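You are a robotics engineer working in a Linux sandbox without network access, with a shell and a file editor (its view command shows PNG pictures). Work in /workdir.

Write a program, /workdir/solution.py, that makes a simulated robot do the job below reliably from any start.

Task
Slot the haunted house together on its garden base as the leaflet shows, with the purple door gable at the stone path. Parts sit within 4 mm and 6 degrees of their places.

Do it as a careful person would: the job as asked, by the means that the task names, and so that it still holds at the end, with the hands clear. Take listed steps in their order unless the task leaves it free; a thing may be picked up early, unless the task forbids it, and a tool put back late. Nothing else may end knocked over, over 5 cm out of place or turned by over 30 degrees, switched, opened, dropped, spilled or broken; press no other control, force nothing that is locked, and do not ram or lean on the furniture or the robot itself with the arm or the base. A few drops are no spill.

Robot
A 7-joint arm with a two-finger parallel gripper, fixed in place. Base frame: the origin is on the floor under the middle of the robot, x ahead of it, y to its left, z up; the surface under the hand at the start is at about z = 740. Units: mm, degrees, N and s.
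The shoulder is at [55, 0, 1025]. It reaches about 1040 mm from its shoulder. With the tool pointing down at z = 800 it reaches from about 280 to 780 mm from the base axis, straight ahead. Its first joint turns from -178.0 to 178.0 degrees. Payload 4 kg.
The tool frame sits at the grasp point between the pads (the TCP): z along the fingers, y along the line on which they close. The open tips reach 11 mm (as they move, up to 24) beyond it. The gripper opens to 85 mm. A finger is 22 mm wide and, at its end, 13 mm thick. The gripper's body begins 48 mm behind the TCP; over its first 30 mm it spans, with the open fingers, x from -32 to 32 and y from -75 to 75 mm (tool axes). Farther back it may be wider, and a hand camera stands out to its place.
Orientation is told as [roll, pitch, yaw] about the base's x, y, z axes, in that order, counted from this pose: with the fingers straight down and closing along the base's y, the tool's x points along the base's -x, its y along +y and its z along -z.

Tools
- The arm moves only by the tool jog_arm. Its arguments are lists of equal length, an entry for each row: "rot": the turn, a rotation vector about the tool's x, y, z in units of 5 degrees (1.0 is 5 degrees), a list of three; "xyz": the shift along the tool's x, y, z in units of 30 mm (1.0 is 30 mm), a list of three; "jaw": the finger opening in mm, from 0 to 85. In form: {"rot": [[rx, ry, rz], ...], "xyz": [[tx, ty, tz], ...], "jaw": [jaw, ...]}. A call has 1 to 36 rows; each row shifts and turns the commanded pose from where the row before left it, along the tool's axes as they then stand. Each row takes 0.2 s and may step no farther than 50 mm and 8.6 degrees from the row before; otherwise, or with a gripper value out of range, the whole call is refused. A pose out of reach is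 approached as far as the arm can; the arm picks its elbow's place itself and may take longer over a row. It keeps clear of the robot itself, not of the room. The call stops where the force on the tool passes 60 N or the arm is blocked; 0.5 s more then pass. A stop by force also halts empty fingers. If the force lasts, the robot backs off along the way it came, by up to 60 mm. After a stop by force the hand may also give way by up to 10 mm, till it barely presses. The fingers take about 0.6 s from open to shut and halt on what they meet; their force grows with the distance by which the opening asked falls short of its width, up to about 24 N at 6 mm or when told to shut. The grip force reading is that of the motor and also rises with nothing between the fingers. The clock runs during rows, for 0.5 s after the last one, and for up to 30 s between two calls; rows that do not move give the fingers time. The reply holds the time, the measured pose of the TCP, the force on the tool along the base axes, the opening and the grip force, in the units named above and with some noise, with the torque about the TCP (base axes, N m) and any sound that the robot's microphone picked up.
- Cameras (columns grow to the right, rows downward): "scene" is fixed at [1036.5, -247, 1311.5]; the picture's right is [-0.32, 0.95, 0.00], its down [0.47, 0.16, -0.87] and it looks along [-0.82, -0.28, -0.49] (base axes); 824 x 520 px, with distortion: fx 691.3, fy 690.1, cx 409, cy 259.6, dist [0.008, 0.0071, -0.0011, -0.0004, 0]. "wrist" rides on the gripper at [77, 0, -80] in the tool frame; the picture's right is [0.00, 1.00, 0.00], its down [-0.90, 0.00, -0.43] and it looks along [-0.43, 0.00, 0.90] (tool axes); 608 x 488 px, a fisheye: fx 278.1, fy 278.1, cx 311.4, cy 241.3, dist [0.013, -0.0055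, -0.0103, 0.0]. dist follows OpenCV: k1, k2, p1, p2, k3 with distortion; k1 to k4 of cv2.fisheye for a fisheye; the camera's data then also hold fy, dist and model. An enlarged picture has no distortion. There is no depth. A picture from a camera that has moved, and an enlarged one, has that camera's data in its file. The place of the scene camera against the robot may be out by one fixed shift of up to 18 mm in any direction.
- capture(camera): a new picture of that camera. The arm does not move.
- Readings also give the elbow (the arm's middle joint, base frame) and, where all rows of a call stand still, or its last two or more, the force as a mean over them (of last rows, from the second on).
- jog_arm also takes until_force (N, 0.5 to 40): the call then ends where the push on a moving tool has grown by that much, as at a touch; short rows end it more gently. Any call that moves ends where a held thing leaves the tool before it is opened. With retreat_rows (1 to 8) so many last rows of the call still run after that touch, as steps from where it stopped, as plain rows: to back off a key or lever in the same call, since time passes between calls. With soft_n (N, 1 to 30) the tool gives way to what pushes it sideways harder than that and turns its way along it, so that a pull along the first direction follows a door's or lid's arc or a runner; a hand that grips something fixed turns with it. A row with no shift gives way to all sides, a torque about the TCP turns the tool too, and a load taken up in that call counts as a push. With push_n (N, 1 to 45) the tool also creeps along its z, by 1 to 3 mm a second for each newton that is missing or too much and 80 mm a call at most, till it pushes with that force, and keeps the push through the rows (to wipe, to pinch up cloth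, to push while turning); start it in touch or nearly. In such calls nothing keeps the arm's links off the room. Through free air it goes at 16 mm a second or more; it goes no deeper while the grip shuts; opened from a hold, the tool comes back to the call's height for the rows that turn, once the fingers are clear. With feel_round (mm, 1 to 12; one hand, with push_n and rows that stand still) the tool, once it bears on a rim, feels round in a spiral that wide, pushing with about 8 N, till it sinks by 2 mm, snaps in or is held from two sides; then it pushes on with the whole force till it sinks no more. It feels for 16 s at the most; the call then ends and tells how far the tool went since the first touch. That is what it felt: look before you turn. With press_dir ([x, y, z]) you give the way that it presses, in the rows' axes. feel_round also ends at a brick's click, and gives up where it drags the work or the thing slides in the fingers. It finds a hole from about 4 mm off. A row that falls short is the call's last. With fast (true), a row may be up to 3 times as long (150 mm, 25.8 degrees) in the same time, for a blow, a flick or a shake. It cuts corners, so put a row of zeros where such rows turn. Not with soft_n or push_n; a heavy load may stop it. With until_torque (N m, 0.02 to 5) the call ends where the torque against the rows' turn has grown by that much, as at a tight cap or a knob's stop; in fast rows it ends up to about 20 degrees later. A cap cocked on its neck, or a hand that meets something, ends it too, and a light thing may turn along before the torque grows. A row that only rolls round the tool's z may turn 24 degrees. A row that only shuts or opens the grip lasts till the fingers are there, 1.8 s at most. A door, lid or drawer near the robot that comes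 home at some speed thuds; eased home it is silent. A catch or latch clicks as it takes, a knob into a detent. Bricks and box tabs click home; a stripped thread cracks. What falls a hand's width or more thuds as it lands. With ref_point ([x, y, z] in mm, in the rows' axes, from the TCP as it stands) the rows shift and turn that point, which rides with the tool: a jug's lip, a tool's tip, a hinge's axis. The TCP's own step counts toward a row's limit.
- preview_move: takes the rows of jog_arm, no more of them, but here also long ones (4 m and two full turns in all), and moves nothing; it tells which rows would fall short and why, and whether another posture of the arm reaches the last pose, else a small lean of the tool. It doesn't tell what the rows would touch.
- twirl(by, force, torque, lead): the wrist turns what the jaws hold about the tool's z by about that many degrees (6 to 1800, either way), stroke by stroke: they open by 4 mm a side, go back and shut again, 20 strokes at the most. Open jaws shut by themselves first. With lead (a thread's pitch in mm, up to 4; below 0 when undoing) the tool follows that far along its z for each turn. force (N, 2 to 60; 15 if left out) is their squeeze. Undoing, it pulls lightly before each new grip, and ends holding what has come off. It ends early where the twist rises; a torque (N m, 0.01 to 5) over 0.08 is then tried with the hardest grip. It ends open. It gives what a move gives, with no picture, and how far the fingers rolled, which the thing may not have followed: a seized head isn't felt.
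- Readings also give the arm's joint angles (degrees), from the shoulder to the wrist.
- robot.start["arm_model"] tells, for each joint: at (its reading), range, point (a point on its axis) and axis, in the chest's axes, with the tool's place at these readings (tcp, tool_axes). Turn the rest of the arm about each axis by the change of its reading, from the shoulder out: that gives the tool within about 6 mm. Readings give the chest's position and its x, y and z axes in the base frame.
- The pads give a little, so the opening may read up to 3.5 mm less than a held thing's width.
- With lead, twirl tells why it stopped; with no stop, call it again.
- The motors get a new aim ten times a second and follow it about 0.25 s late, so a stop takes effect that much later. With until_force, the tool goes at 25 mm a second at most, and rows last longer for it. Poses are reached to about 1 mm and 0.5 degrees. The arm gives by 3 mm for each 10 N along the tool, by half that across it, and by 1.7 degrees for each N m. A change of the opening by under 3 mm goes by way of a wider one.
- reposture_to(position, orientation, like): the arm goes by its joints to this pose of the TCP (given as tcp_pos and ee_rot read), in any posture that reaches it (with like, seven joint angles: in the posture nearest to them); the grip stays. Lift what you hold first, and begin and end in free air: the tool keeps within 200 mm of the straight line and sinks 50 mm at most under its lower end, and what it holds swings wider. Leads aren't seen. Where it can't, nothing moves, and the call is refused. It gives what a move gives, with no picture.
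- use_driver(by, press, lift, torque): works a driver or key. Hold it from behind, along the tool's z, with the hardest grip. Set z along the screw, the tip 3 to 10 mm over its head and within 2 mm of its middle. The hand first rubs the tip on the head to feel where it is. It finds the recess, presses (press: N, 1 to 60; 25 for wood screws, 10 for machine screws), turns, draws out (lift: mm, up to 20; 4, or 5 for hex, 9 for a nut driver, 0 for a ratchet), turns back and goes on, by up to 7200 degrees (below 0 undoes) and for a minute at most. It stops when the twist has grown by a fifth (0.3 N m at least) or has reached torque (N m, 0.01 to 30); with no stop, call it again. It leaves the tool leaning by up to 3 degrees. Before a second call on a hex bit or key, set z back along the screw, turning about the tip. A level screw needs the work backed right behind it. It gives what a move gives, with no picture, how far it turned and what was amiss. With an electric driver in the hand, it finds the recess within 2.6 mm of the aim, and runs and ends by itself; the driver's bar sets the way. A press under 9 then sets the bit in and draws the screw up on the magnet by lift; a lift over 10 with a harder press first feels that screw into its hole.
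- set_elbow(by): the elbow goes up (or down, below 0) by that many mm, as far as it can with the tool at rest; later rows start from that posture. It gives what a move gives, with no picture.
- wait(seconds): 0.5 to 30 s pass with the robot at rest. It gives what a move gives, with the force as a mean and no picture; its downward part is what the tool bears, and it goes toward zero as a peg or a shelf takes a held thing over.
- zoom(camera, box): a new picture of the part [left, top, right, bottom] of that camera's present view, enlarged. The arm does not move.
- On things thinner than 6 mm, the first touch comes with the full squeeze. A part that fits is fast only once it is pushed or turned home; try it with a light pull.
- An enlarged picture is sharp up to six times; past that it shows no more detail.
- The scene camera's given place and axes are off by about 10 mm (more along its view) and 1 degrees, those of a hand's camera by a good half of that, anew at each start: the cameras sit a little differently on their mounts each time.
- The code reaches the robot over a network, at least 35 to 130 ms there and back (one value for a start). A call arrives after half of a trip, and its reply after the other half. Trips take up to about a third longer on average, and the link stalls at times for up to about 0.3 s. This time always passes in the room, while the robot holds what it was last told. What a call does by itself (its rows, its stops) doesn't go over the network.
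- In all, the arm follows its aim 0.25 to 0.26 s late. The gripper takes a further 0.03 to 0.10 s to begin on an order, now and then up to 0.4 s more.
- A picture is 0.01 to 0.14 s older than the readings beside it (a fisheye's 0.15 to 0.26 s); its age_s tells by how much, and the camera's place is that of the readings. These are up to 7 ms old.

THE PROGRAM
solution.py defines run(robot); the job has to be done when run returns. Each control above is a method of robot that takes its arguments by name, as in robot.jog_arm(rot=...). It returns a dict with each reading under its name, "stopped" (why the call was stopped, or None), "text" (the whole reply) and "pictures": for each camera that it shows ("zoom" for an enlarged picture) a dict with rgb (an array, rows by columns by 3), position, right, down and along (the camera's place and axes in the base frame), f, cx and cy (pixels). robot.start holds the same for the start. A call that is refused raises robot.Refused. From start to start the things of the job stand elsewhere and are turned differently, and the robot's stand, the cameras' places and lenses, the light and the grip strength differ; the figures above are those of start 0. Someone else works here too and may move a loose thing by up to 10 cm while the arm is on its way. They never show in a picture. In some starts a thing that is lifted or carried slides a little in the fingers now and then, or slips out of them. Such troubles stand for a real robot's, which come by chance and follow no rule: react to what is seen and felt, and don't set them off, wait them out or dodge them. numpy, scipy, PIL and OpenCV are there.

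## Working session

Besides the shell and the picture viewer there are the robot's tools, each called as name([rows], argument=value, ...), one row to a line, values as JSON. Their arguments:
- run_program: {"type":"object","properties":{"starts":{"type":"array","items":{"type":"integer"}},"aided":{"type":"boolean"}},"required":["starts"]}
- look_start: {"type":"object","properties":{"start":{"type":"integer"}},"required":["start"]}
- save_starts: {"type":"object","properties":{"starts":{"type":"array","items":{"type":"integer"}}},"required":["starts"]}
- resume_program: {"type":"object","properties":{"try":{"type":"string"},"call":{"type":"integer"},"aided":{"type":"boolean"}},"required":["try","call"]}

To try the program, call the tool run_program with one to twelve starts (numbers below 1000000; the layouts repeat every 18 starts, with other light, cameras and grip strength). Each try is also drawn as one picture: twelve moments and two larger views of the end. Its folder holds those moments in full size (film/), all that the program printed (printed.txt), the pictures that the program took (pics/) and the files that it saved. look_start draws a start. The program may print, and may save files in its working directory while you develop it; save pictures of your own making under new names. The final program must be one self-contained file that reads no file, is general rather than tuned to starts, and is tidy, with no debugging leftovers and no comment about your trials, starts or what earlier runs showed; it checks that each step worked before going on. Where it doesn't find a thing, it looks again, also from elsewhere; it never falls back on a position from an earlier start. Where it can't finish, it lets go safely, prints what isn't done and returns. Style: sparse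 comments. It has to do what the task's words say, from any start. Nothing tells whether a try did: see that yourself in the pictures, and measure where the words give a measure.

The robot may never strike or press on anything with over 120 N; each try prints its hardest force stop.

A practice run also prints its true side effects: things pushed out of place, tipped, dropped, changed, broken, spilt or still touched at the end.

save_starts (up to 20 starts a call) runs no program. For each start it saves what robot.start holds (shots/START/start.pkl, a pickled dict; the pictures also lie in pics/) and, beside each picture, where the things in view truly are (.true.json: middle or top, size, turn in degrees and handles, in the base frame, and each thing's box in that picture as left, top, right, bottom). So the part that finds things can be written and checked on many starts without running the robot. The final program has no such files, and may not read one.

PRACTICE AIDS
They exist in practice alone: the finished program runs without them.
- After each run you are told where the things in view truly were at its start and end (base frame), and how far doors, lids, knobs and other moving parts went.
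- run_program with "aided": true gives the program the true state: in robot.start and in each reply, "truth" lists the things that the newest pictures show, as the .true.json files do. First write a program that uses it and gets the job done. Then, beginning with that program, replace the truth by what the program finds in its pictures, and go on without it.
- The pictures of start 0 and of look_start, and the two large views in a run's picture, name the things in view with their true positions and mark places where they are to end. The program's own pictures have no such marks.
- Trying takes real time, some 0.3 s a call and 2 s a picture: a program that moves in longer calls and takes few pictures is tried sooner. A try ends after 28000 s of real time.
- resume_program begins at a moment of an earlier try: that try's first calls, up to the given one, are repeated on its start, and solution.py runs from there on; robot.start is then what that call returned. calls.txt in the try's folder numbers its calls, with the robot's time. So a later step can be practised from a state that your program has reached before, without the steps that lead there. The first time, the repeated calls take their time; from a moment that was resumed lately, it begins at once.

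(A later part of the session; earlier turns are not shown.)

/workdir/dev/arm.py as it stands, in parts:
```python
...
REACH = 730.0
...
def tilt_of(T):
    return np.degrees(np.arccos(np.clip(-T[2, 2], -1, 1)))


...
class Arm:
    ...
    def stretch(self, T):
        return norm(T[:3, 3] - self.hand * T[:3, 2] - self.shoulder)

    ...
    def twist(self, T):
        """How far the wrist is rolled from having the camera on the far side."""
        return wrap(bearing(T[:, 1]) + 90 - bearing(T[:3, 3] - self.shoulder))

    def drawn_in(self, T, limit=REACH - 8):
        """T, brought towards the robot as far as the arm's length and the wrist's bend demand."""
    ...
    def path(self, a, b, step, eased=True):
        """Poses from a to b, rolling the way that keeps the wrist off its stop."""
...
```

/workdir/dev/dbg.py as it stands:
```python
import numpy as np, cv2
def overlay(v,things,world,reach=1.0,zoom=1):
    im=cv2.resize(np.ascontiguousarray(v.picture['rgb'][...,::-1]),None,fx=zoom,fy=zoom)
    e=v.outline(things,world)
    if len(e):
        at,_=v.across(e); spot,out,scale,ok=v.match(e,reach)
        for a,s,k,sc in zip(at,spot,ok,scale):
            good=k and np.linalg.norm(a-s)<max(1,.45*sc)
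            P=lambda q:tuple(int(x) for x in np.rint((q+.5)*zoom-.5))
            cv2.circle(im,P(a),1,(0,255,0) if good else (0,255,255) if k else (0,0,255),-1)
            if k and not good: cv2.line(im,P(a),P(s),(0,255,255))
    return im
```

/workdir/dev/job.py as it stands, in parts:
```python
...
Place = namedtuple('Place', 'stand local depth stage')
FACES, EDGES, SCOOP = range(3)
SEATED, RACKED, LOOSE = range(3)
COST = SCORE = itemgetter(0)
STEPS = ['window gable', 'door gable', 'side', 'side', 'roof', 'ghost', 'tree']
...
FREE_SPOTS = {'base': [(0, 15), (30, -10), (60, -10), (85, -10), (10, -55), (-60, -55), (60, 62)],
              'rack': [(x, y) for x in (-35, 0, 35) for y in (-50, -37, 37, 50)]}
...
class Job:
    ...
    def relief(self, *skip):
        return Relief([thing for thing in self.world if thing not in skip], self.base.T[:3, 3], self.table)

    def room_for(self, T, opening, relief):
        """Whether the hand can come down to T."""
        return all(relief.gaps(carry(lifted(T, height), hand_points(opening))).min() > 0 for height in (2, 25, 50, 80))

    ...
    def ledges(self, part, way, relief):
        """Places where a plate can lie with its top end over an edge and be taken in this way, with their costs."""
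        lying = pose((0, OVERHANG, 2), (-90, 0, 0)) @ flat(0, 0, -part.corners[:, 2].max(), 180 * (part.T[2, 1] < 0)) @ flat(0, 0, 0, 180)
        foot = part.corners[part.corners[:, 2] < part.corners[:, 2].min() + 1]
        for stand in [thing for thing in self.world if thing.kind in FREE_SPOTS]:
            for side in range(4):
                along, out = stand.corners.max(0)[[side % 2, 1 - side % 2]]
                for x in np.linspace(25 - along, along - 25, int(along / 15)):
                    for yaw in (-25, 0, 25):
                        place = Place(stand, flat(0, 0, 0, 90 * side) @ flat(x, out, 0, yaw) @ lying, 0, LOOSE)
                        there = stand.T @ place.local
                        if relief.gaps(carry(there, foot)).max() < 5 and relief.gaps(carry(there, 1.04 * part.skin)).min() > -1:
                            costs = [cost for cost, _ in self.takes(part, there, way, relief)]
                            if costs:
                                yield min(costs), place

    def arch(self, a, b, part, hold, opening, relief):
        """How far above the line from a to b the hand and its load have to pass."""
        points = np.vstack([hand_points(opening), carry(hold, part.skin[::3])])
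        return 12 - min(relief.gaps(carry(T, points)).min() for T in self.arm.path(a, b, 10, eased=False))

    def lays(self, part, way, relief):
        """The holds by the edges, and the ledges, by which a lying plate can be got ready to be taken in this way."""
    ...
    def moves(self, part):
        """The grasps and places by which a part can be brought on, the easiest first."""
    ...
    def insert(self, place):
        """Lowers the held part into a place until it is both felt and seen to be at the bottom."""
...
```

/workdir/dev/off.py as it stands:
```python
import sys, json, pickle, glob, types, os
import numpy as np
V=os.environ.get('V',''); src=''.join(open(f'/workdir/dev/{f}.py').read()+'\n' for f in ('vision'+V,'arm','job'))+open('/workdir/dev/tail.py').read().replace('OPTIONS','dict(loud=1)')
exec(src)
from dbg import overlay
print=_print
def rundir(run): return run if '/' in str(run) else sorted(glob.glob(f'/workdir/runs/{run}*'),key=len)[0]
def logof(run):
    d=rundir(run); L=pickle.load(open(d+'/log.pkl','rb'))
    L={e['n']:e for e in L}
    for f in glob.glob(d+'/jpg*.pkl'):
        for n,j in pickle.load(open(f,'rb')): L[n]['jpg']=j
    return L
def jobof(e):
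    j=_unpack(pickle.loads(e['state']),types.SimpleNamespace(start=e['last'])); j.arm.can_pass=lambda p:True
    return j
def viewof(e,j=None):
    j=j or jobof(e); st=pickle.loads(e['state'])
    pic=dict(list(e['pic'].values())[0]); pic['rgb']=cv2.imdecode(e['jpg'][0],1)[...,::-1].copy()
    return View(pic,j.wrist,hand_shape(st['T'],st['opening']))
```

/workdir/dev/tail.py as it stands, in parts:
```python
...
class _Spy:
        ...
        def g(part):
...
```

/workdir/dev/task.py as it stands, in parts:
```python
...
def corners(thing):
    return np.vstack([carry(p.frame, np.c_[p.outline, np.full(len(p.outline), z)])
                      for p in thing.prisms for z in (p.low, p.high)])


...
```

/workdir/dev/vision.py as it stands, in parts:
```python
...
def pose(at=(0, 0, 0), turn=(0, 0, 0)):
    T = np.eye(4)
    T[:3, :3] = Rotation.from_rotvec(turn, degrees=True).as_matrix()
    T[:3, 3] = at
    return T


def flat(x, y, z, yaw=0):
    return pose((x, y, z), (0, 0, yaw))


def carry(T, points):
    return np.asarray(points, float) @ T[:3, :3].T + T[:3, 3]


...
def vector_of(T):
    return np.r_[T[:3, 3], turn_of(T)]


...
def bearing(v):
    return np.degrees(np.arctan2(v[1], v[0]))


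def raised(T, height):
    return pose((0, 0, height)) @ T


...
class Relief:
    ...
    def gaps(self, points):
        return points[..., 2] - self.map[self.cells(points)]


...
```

View /workdir/dev/m.png

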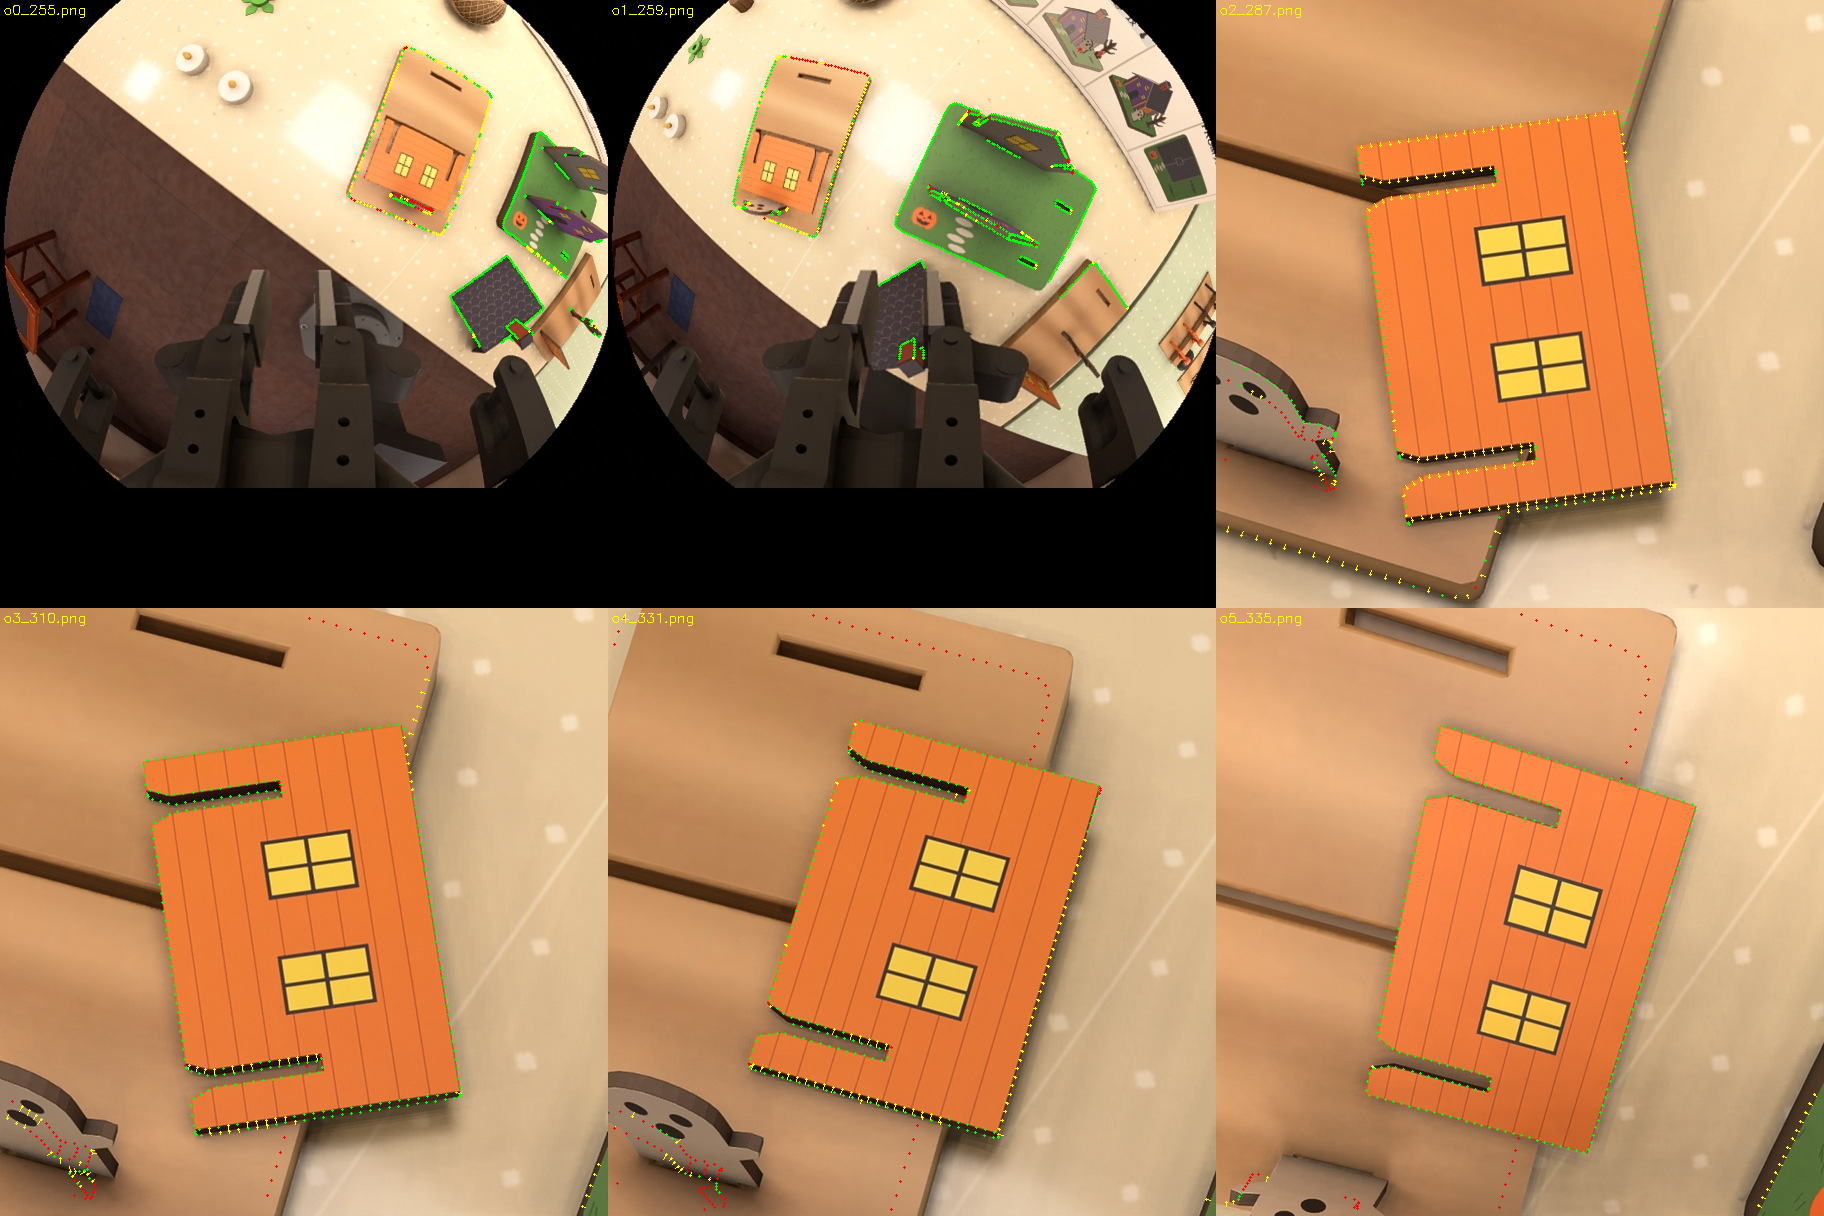

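```bash
cd /workdir; cat > dev/t28.py <<'EOF'
import sys; sys.path.insert(0,'/workdir/dev')
from off import *
L=logof(sys.argv[1]); kind=sys.argv[2]
for n in map(int,sys.argv[3:]):
    j=jobof(L[n]); p=[q for q in j.parts if q.kind==kind and q.stage==LOOSE][0]; rel=j.relief(p)
    print(n,vector_of(p.hinge)[:3].round(1),p.T[:3,:3].round(2).tolist(),[(t.kind,vector_of(t.T)[[0,1,5]].round().tolist()) for t in j.world if not t.parent])
    takes=sorted(j.takes(p,p.T,EDGES,rel),key=COST); print('edge takes',[(round(c),round(tilt_of(p.T@g.tool)),round(j.arm.twist(p.T@g.tool))) for c,g in takes])
    led=sorted(j.ledges(p,SCOOP,rel),key=COST); print(len(led),'ledges')
    for c,pl in led[:25]:
        T=pl.stand.T@pl.local; gs=[T@g.tool for _,g in takes[:24]]
        print('  ',round(c),pl.stand.kind,T[:2,3].round(),'up',round(bearing(T[:,2])),'room',sum(j.room_for(G,g.opening,rel) for G,(_,g) in zip(gs,takes)),'reach',sum(j.arm.stretch(G)<REACH for G in gs))
    for way in (SCOOP,EDGES):
        ls=sorted(j.lays(p,way,rel),key=COST); print('lays',way,len(ls),[(round(c),pl.stand.kind,(pl.stand.T@pl.local)[:2,3].round().tolist(),round(bearing((pl.stand.T@pl.local)[:,2])),round(j.arm.twist(p.T@g.tool)),round(j.arm.twist(pl.stand.T@pl.local@g.tool))) for c,g,pl in ls[:6]])
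EOF
OMP_NUM_THREADS=1 python3 dev/t28.py 030_start231 side 270 315
```

```text
270 [ 475.5 -502.6  757.3] [[-0.95, -0.0, -0.31], [-0.32, 0.01, 0.95], [-0.0, 1.0, -0.01]] [('base', [258.0, -625.0, -166.0]), ('rack', [55.0, -555.0, 178.0]), ('rack', [487.0, -537.0, -162.0]), ('roof', [243.0, -445.0, 161.0]), ('side', [486.0, -536.0, -117.0])]
edge takes [(17, 1, 73), (18, 1, -107), (21, 1, 65), (22, 1, -115), (51, 28, 73), (99, 44, 73)]
0 ledges
lays 2 0 []
lays 1 82 [(63, 'rack', [461.0, -509.0], -137, -107, 7), (63, 'rack', [473.0, -548.0], 173, -107, -39), (64, 'rack', [513.0, -565.0], 43, 73, 1), (67, 'rack', [471.0, -527.0], -162, -107, -16), (68, 'rack', [480.0, -554.0], -162, -115, -18), (68, 'rack', [482.0, -575.0], 173, -115, -44)]
315 [ 443.  -559.7  757.7] [[0.68, 0.0, -0.73], [-0.73, -0.0, -0.68], [-0.0, 1.0, 0.0]] [('base', [258.0, -625.0, -166.0]), ('rack', [55.0, -555.0, 178.0]), ('rack', [487.0, -537.0, -162.0]), ('roof', [243.0, -445.0, 161.0]), ('side', [469.0, -536.0, -37.0])]
edge takes [(1, 0, 8), (4, 0, 8), (9, 0, 9), (34, 28, 8), (38, 28, 8), (46, 28, 8), (86, 44, 8), (94, 44, 8), (213, 0, -171), (234, 0, -172), (265, 0, -172), (290, 28, -172), (318, 28, -172), (357, 28, -172), (363, 44, -172), (402, 44, -172)]
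0 ledges
lays 2 0 []
lays 1 259 [(9, 'rack', [480.0, -554.0], -162, 8, -17), (10, 'rack', [471.0, -527.0], -162, 8, -17), (12, 'rack', [482.0, -575.0], 173, 8, -41), (12, 'rack', [473.0, -548.0], 173, 8, -42), (14, 'rack', [471.0, -527.0], -162, 8, -17), (16, 'rack', [480.0, -554.0], -162, 8, -16)]
```

```bash
cd /workdir; cat > dev/t29.py <<'EOF'
"""scoop ledges for each layout and step"""
import sys,re; sys.path.insert(0,'/workdir/dev')
from off import *
import off
S={}
if not os.path.exists('/tmp/layouts.pkl'):
    for d in sorted(glob.glob('/workdir/runs/02[1-9]*')+glob.glob('/workdir/runs/03*')):
        if not os.path.exists(d+'/log.pkl'): continue
        k=int(d.split('start')[1])%18
        if k in S: continue
        L=pickle.load(open(d+'/log.pkl','rb'))
        for e in L:
            st=pickle.loads(e['state'])
            if st['back'] is not None: S[k]={q:e[q] for q in ('state','last')}; break
    pickle.dump(S,open('/tmp/layouts.pkl','wb'))
S=pickle.load(open('/tmp/layouts.pkl','rb'))
def stage(k,step):
    """the job with the earlier steps done, and the part of this step"""
    j=jobof(S[k]); order=[]
    for kind in STEPS[:step+1]:
        ps=[p for p in j.parts if p.kind==kind and p.stage!=SEATED]
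        opts=[(m[0][0],p,m[0][1],m[0][2]) for p in ps for m in [j.moves(p)] if m]
        _,p,g,pl=min(opts,key=COST)
        for stand,T in ((pl.stand,lambda:raised(pl.stand.T@pl.local@g.tool,pl.depth+12)),(p.parent,lambda:raised(p.T@g.tool,20))):
            if stand and j.arm.stretch(T())>REACH: stand.local=pose(j.arm.drawn_in(T(),REACH-9)[:3,3]-T()[:3,3])@stand.local
        order.append((p,g,pl))
        if len(order)<=step: p.parent,p.local,p.stage=pl.stand,pl.local,SEATED
    return j,*order[-1]
if __name__=='__main__':
  for k in sorted(S)[int(sys.argv[1])::2]:
    row=[]
    for step in (0,1,2,3,5,6):
        j,p,g,pl=stage(k,step); p.parent=None; p.stage=LOOSE; p.fallen=True; p.local=pose((300,-500,742),(90,0,0)); rel=j.relief(p)
        led=sorted(j.ledges(p,SCOOP,rel),key=COST)
        row.append(f"{p.kind[:4]} {len(led):3d}/{sum(c<100 for c,_ in led):3d} {round(led[0][0]) if led else -1:3d}")
    print(f'{k:2d}',' | '.join(row),flush=True)
EOF
export OMP_NUM_THREADS=1; python3 -c "
import sys; sys.path.insert(0,'dev'); import t29; print(sorted(t29.S))"; time (python3 dev/t29.py 0 > /tmp/a1 & python3 dev/t29.py 1 > /tmp/a2; wait); sort -n /tmp/a1 /tmp/a2
```

```text
[0, 1, 2, 3, 4, 5, 6, 7, 8, 9, 10, 11, 12, 13, 14, 15, 16, 17]
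 0 wind   5/  3  52 | door   5/  3  52 | side   8/  3  48 | side   9/  4  48 | ghos  43/ 28  48 | tree  37/ 26  52
 1 wind   9/  9  51 | door   5/  5  52 | side  11/ 11  47 | side  14/ 11  47 | ghos  60/ 50  46 | tree  43/ 36  47
 2 wind   7/  6  50 | door   1/  1  53 | side   7/  6  48 | side  14/  7  48 | ghos  48/ 31  48 | tree  42/ 29  48
 3 wind   8/  7  50 | door   4/  3  50 | side   6/  5  50 | side  14/  6  50 | ghos  61/ 48  46 | tree  54/ 43  46
 4 wind   5/  2  74 | door   5/  2  74 | side   2/  2  74 | side   9/  6  66 | ghos  40/ 26  47 | tree  35/ 24  47
 5 wind   3/  3  52 | door   3/  3  52 | side   2/  2  50 | side   9/  5  50 | ghos  43/ 33  47 | tree  37/ 29  47
 6 wind   3/  2  52 | door   3/  2  52 | side   2/  2  52 | side   9/  5  46 | ghos  43/ 29  46 | tree  35/ 23  46
 7 wind   3/  2  51 | door   2/  2  51 | side   1/  1  85 | side   9/  2  70 | ghos  51/ 36  49 | tree  48/ 34  49
 8 wind   3/  2  66 | door   2/  2  66 | side   1/  0 168 | side   8/  1  71 | ghos  51/ 36  48 | tree  45/ 34  48
 9 wind   2/  2  52 | door   2/  2  52 | side   1/  1  55 | side   9/  5  55 | ghos  48/ 35  46 | tree  41/ 30  46
10 wind   1/  1  55 | door   1/  1  55 | side   2/  2  58 | side   9/  3  58 | ghos  55/ 37  47 | tree  51/ 35  50
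11 wind  17/ 15  50 | door  15/ 13  50 | side  13/  7  50 | side  13/  7  50 | ghos  60/ 45  46 | tree  52/ 39  46
12 wind   4/  4  51 | door   4/  4  51 | side   1/  1  80 | side   7/  2  69 | ghos  44/ 30  46 | tree  40/ 29  46
13 wind   4/  4  51 | door   3/  3  52 | side   2/  2  44 | side   9/  3  44 | ghos  57/ 39  44 | tree  50/ 35  46
14 wind   8/  2  48 | door   2/  1  66 | side   5/  2  51 | side   8/  1  70 | ghos  63/ 43  48 | tree  43/ 32  51
15 wind   2/  2  56 | door   2/  2  56 | side   0/  0  -1 | side   7/  1  72 | ghos  48/ 27  49 | tree  43/ 24  49
16 wind   4/  2  58 | door   4/  2  58 | side   9/  3  49 | side   8/  2  49 | ghos  45/ 30  49 | tree  40/ 28  49
17 wind   4/  3  85 | door   4/  3  85 | side   2/  1  98 | side   8/  3  67 | ghos  50/ 38  47 | tree  42/ 34  47
real	1m41.224s
user	3m18.486s
sys	0m0.295s
```

```bash
cd /workdir; python3 - <<'EOF'
s=open('/workdir/dev/job.py').read()
a=s.index("        foot = part.corners[part.corners[:, 2] < part.corners[:, 2].min() + 1]\n        for stand in [thing"); b=s.index("    def arch(")
s=s[:a]+'''        foot = part.corners[(part.corners[:, 2] < part.corners[:, 2].min() + 1) & (abs(part.corners[:, 0]) < 35)]
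        step = 12 if way == SCOOP else 30
        for stand, side in product([thing for thing in self.world if thing.kind in FREE_SPOTS], range(4)):
            along, out = stand.corners.max(0)[[side % 2, 1 - side % 2]]
            for x, yaw in product(np.linspace(8 - along, along - 8, int(2 * along / step)), step * np.arange(-3, 4)):
                place = Place(stand, flat(0, 0, 0, 90 * side) @ flat(x, out, 0, yaw) @ lying, 0, LOOSE)
                there = stand.T @ place.local
                if (abs(yaw) < 40 and relief.gaps(carry(there, 1.04 * foot)).max() < 5
                        and relief.gaps(carry(there, 1.04 * part.skin)).min() > -1):
                    costs = [cost for cost, _ in self.takes(part, there, way, relief)]
                    if costs:
                        yield min(costs) + 0.3 * abs(yaw), place

'''+s[b:]
open('/workdir/dev/job.py','w').write(s)
EOF
export OMP_NUM_THREADS=1; time (python3 dev/t29.py 0 > /tmp/a1 & python3 dev/t29.py 1 > /tmp/a2; wait); sort -n /tmp/a1 /tmp/a2;  python3 dev/t28.py 030_start231 side 270 315
```

```text
 0 wind  31/ 14  52 | door  25/ 11  52 | side  63/ 26  51 | side  72/ 33  51 | ghos 246/157  51 | tree 200/138  58
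 1 wind  38/ 34  53 | door  19/ 18  53 | side  59/ 57  48 | side  81/ 60  48 | ghos 303/249  46 | tree 230/190  48
 2 wind  40/ 30  53 | door   2/  2  53 | side  36/ 25  48 | side  78/ 38  48 | ghos 252/162  49 | tree 230/150  49
 3 wind  33/ 23  50 | door  19/  9  53 | side  33/ 27  50 | side  86/ 35  50 | ghos 326/247  45 | tree 286/220  45
 4 wind  26/ 12  60 | door  26/ 12  60 | side  14/  8  62 | side  71/ 41  62 | ghos 221/141  45 | tree 193/132  45
 5 wind  26/ 24  53 | door  26/ 24  53 | side  12/ 12  53 | side  56/ 31  53 | ghos 226/156  48 | tree 200/147  48
 6 wind  17/  9  59 | door  17/  9  59 | side  15/  8  59 | side  64/ 34  52 | ghos 221/144  45 | tree 192/129  45
 7 wind  27/ 10  55 | door   9/  8  55 | side   7/  5  65 | side  60/ 13  65 | ghos 252/169  51 | tree 254/175  51
 8 wind  13/  8  54 | door   8/  4  54 | side   6/  4  63 | side  51/ 15  66 | ghos 266/194  48 | tree 244/185  48
 9 wind  17/ 15  57 | door  17/ 15  57 | side  12/ 10  60 | side  58/ 30  60 | ghos 244/164  47 | tree 215/152  47
10 wind   7/  7  47 | door   6/  6  47 | side  10/  6  68 | side  58/ 21  68 | ghos 269/178  50 | tree 261/174  50
11 wind  87/ 77  50 | door  76/ 67  50 | side  83/ 38  50 | side  83/ 42  50 | ghos 302/229  46 | tree 273/210  45
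12 wind  23/ 20  51 | door  19/ 16  52 | side   9/  5  54 | side  50/ 11  54 | ghos 238/166  49 | tree 225/164  49
13 wind  19/ 15  51 | door  14/ 10  52 | side  16/ 14  44 | side  58/ 20  48 | ghos 292/189  45 | tree 263/175  45
14 wind  24/  4  48 | door   9/  1  66 | side  25/ 11  45 | side  61/ 17  58 | ghos 330/226  49 | tree 229/169  51
15 wind  11/ 10  53 | door   7/  7  61 | side   9/  8  53 | side  57/ 19  53 | ghos 241/151  49 | tree 232/151  49
16 wind  25/ 12  65 | door  25/ 12  65 | side  65/ 34  50 | side  65/ 36  55 | ghos 238/173  53 | tree 210/159  53
17 wind  26/ 12  57 | door  26/ 12  57 | side  14/  6  58 | side  64/ 30  56 | ghos 259/185  45 | tree 221/165  45
270 [ 475.5 -502.6  757.3] [[-0.95, -0.0, -0.31], [-0.32, 0.01, 0.95], [-0.0, 1.0, -0.01]] [('base', [258.0, -625.0, -166.0]), ('rack', [55.0, -555.0, 178.0]), ('rack', [487.0, -537.0, -162.0]), ('roof', [243.0, -445.0, 161.0]), ('side', [486.0, -536.0, -117.0])]
edge takes [(17, 1, 73), (18, 1, -107), (21, 1, 65), (22, 1, -115), (51, 28, 73), (99, 44, 73)]
8 ledges
   61 base [ 217. -677.] up -178 room 4 reach 2
   64 rack [ 468. -547.] up 162 room 4 reach 4
   67 rack [  40. -616.] up 178 room 4 reach 4
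   83 rack [ 508. -534.] up 54 room 2 reach 4
   84 rack [ 512. -546.] up 54 room 4 reach 4
   96 rack [ 516. -558.] up 54 room 4 reach 4
   108 rack [ 520. -569.] up 54 room 5 reach 4
   180 rack [ 524. -581.] up 54 room 5 reach 4
lays 2 14 [(125, 'rack', [468.0, -547.0], 162, -107, -50), (128, 'rack', [468.0, -547.0], 162, 73, 130), (143, 'rack', [512.0, -546.0], 54, 73, 12), (155, 'rack', [516.0, -558.0], 54, 73, 13), (167, 'rack', [520.0, -569.0], 54, 73, 13), (197, 'rack', [40.0, -616.0], 178, -107, 2)]
lays 1 92 [(68, 'rack', [481.0, -557.0], -162, -115, -18), (68, 'rack', [504.0, -550.0], 18, 73, -25), (72, 'rack', [456.0, -503.0], -132, -107, 12), (72, 'rack', [471.0, -549.0], 168, -107, -44), (76, 'rack', [492.0, -590.0], -162, -115, -17), (76, 'rack', [471.0, -549.0], 168, 73, 136)]
315 [ 443.  -559.7  757.7] [[0.68, 0.0, -0.73], [-0.73, -0.0, -0.68], [-0.0, 1.0, 0.0]] [('base', [258.0, -625.0, -166.0]), ('rack', [55.0, -555.0, 178.0]), ('rack', [487.0, -537.0, -162.0]), ('roof', [243.0, -445.0, 161.0]), ('side', [469.0, -536.0, -37.0])]
edge takes [(1, 0, 8), (4, 0, 8), (9, 0, 9), (34, 28, 8), (38, 28, 8), (46, 28, 8), (86, 44, 8), (94, 44, 8), (213, 0, -171), (234, 0, -172), (265, 0, -172), (290, 28, -172), (318, 28, -172), (357, 28, -172), (363, 44, -172), (402, 44, -172)]
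8 ledges
   61 base [ 217. -677.] up -178 room 2 reach 16
   64 rack [ 468. -547.] up 162 room 11 reach 16
   67 rack [  40. -616.] up 178 room 5 reach 16
   83 rack [ 508. -534.] up 54 room 16 reach 6
   84 rack [ 512. -546.] up 54 room 16 reach 6
   96 rack [ 516. -558.] up 54 room 16 reach 4
   108 rack [ 520. -569.] up 54 room 16 reach 4
   180 rack [ 524. -581.] up 54 room 16 reach 2
lays 2 40 [(76, 'rack', [468.0, -547.0], 162, 8, -53), (81, 'rack', [468.0, -547.0], 162, 8, -52), (84, 'rack', [468.0, -547.0], 162, 9, -55), (124, 'rack', [468.0, -547.0], 162, 8, -53), (128, 'rack', [468.0, -547.0], 162, 8, -52), (139, 'rack', [468.0, -547.0], 162, 8, -50)]
lays 1 294 [(9, 'rack', [481.0, -557.0], -162, 8, -16), (17, 'rack', [467.0, -536.0], -132, 8, 14), (18, 'rack', [481.0, -557.0], -162, 9, -17), (21, 'rack', [467.0, -536.0], -132, 8, 13), (22, 'rack', [481.0, -557.0], -162, 8, -16), (22, 'rack', [482.0, -582.0], 168, 8, -46)]
real	4m0.495s
user	7m46.697s
sys	0m0.292s
```

```bash
cd /workdir; grep -v -E "truth|relocate|preview" runs/030_start232/dbg.txt | sed -n '/DROP side/,/gave up/p' | cut -c1-170 | head -70
```

```text
[99 196s] DROP side 0 0.66 [  51. -544.  891.]
[101 198s] Setback: the side slipped
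[111 213s] hunt side 0.87+1.25 0.66+0.99 0.09+1.25 0.09+1.25 0.05+1.25 0.06+1.25 0.28+1.25
[119 244s] inspect side 0.87 [  53.  -507.5  753.9] [[-0.0, 0.35, 0.94], [0.0, 0.94, -0.35]]
[119 244s] drag side 139 35 [ 0. 40.  0.] [ -0.  -1.   2.  -0.  -0. -90.]
[122 271s]   touch [ 0.5 -0.6  3. ]
[124 280s]   dragged [ 0.  40.7 -9.8] [0.3, 0.2, 0.7]
[135 296s] hunt side 0.90+1.22 0.68+1.02 0.00+1.22 0.00+1.22 0.00+1.22 0.00+1.22 0.04+1.22 0.04+1.22 0.04+1.22 0.04+1.22 0.24+1.22 0.24+1.22
[143 329s] inspect side 0.86 [  53.3 -502.5  753. ] [[-0.0, 0.31, 0.95], [0.0, 0.95, -0.31]]
[143 329s] drag side 144 34 [ 0. 40.  0.] [ -0.  -1.   2.  -0.  -0. -90.]
[146 357s]   touch [ 0.3 -0.   2.5]
[148 366s]   dragged [ 0.5 40.3 -8.7] [0.0, 0.1, 0.3]
[159 382s] hunt side 0.89+1.18 0.69+0.93 0.08+1.18 0.08+1.18 0.08+1.18 0.08+1.18 0.03+1.18 0.03+1.18 0.03+1.18 0.03+1.18 0.24+1.18 0.24+1.18
[167 410s] inspect side 0.91 [  53.4 -501.4  752.6] [[-0.0, 0.31, 0.95], [0.0, 0.95, -0.31]]
[167 410s] drag side 145 36 [10. 39.  0.] [ -0.  -1.   2.  -0.  -0. -90.]
[170 439s]   touch [ 0.3 -0.4  2.8]
[172 448s]   dragged [ 9.4 38.8 -9.1] [1.5, 0.1, -0.8]
[183 464s] hunt side 0.89+1.22 0.68+0.99 0.07+1.22 0.07+1.22 0.07+1.22 0.07+1.22 0.04+1.22 0.04+1.22 0.04+1.22 0.04+1.22 0.33+1.22 0.34+1.22
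[191 494s] inspect side 0.90 [  53.6 -499.9  752.2] [[-0.0, 0.3, 0.95], [0.0, 0.95, -0.3]]
[191 494s] drag side 144 42 [ 0. 50.  0.] [ -0.  -1.   2.  -0.  -0. -90.]
[194 524s]   touch [ 0.4 -0.6  3.1]
[196 535s]   dragged [ -0.1  50.  -15.6] [0.2, 0.8, 0.2]
[207 552s] hunt side 0.87+1.18 0.64+0.97 0.06+1.18 0.03+1.18 0.03+1.18 0.06+1.18 0.03+1.18 0.03+1.18 0.03+1.18 0.03+1.18 0.48+1.18 0.48+1.18
[215 585s] inspect side 0.82 [  53.3 -497.8  751.7] [[0.0, 0.29, 0.96], [0.0, 0.96, -0.29]]
[215 585s] DROP gave up side
```

```bash
cd /workdir; ls; ls dev | head -100; wc -l dev/vision.py dev/arm.py dev/job.py solution.py; ls runs | tail -5; cat /tmp/sub.py
```

```text
__pycache__
dev
pics
runs
shots
solution.py
start0
arm.py
arm_v7.py
arm_v8.py
arm_v9.py
b1.py
b2.py
c1.py
c2.py
cases.pkl
cases.py
chk.py
crop.py
dbg.py
drops.py
ev.py
exp_drag.py
final_v1.py
final_v2.py
fit1.py
fit2.py
fit3.py
h1.py
h2.py
hb.py
hc.py
head.py
hs.npy
job.py
job_v3.py
job_v4.py
job_v5.py
job_v7.py
job_v8.py
job_v9.py
k1.py
k2.py
k3.py
k4.py
k5.py
k6.py
k7.py
lib.py
llr.py
m.png
m2.png
mk.py
mont.py
off.py
off_v2.py
r_bare_tree.png
r_door_gable.png
r_ghost.png
r_house_side.png
r_window_gable.png
reach.py
show.py
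slip.py
survey.py
sv0.png
sv1.png
t1.py
t10.py
t11.py
t12.py
t13.py
t14.py
t15.py
t16.py
t17.py
t18.py
t19.py
t2.py
t20.py
t21.py
t22.py
t23.py
t24.py
t25.py
t26.py
t27.py
t28.py
t29.py
t3.py
t4.py
t5.py
t6.py
t7.py
t8.py
t9.py
tail.py
task.py
task_v1.py
task_v2.py
tints.py
tints2.py
v1.py
v2.py
var_e200.py
var_e90.py
vision.py
   634 dev/vision.py
   189 dev/arm.py
   773 dev/job.py
  1550 solution.py
  3146 total
030_start236
030_start237
030_start238
030_start241
030_start243
def sub(f,a,b,n=1):
    f='/workdir/dev/'+f+'.py'; s=open(f).read(); assert s.count(a)>=1,(f,a); assert n==0 or s.count(a)==n,(f,a,s.count(a)); open(f,'w').write(s.replace(a,b))
```

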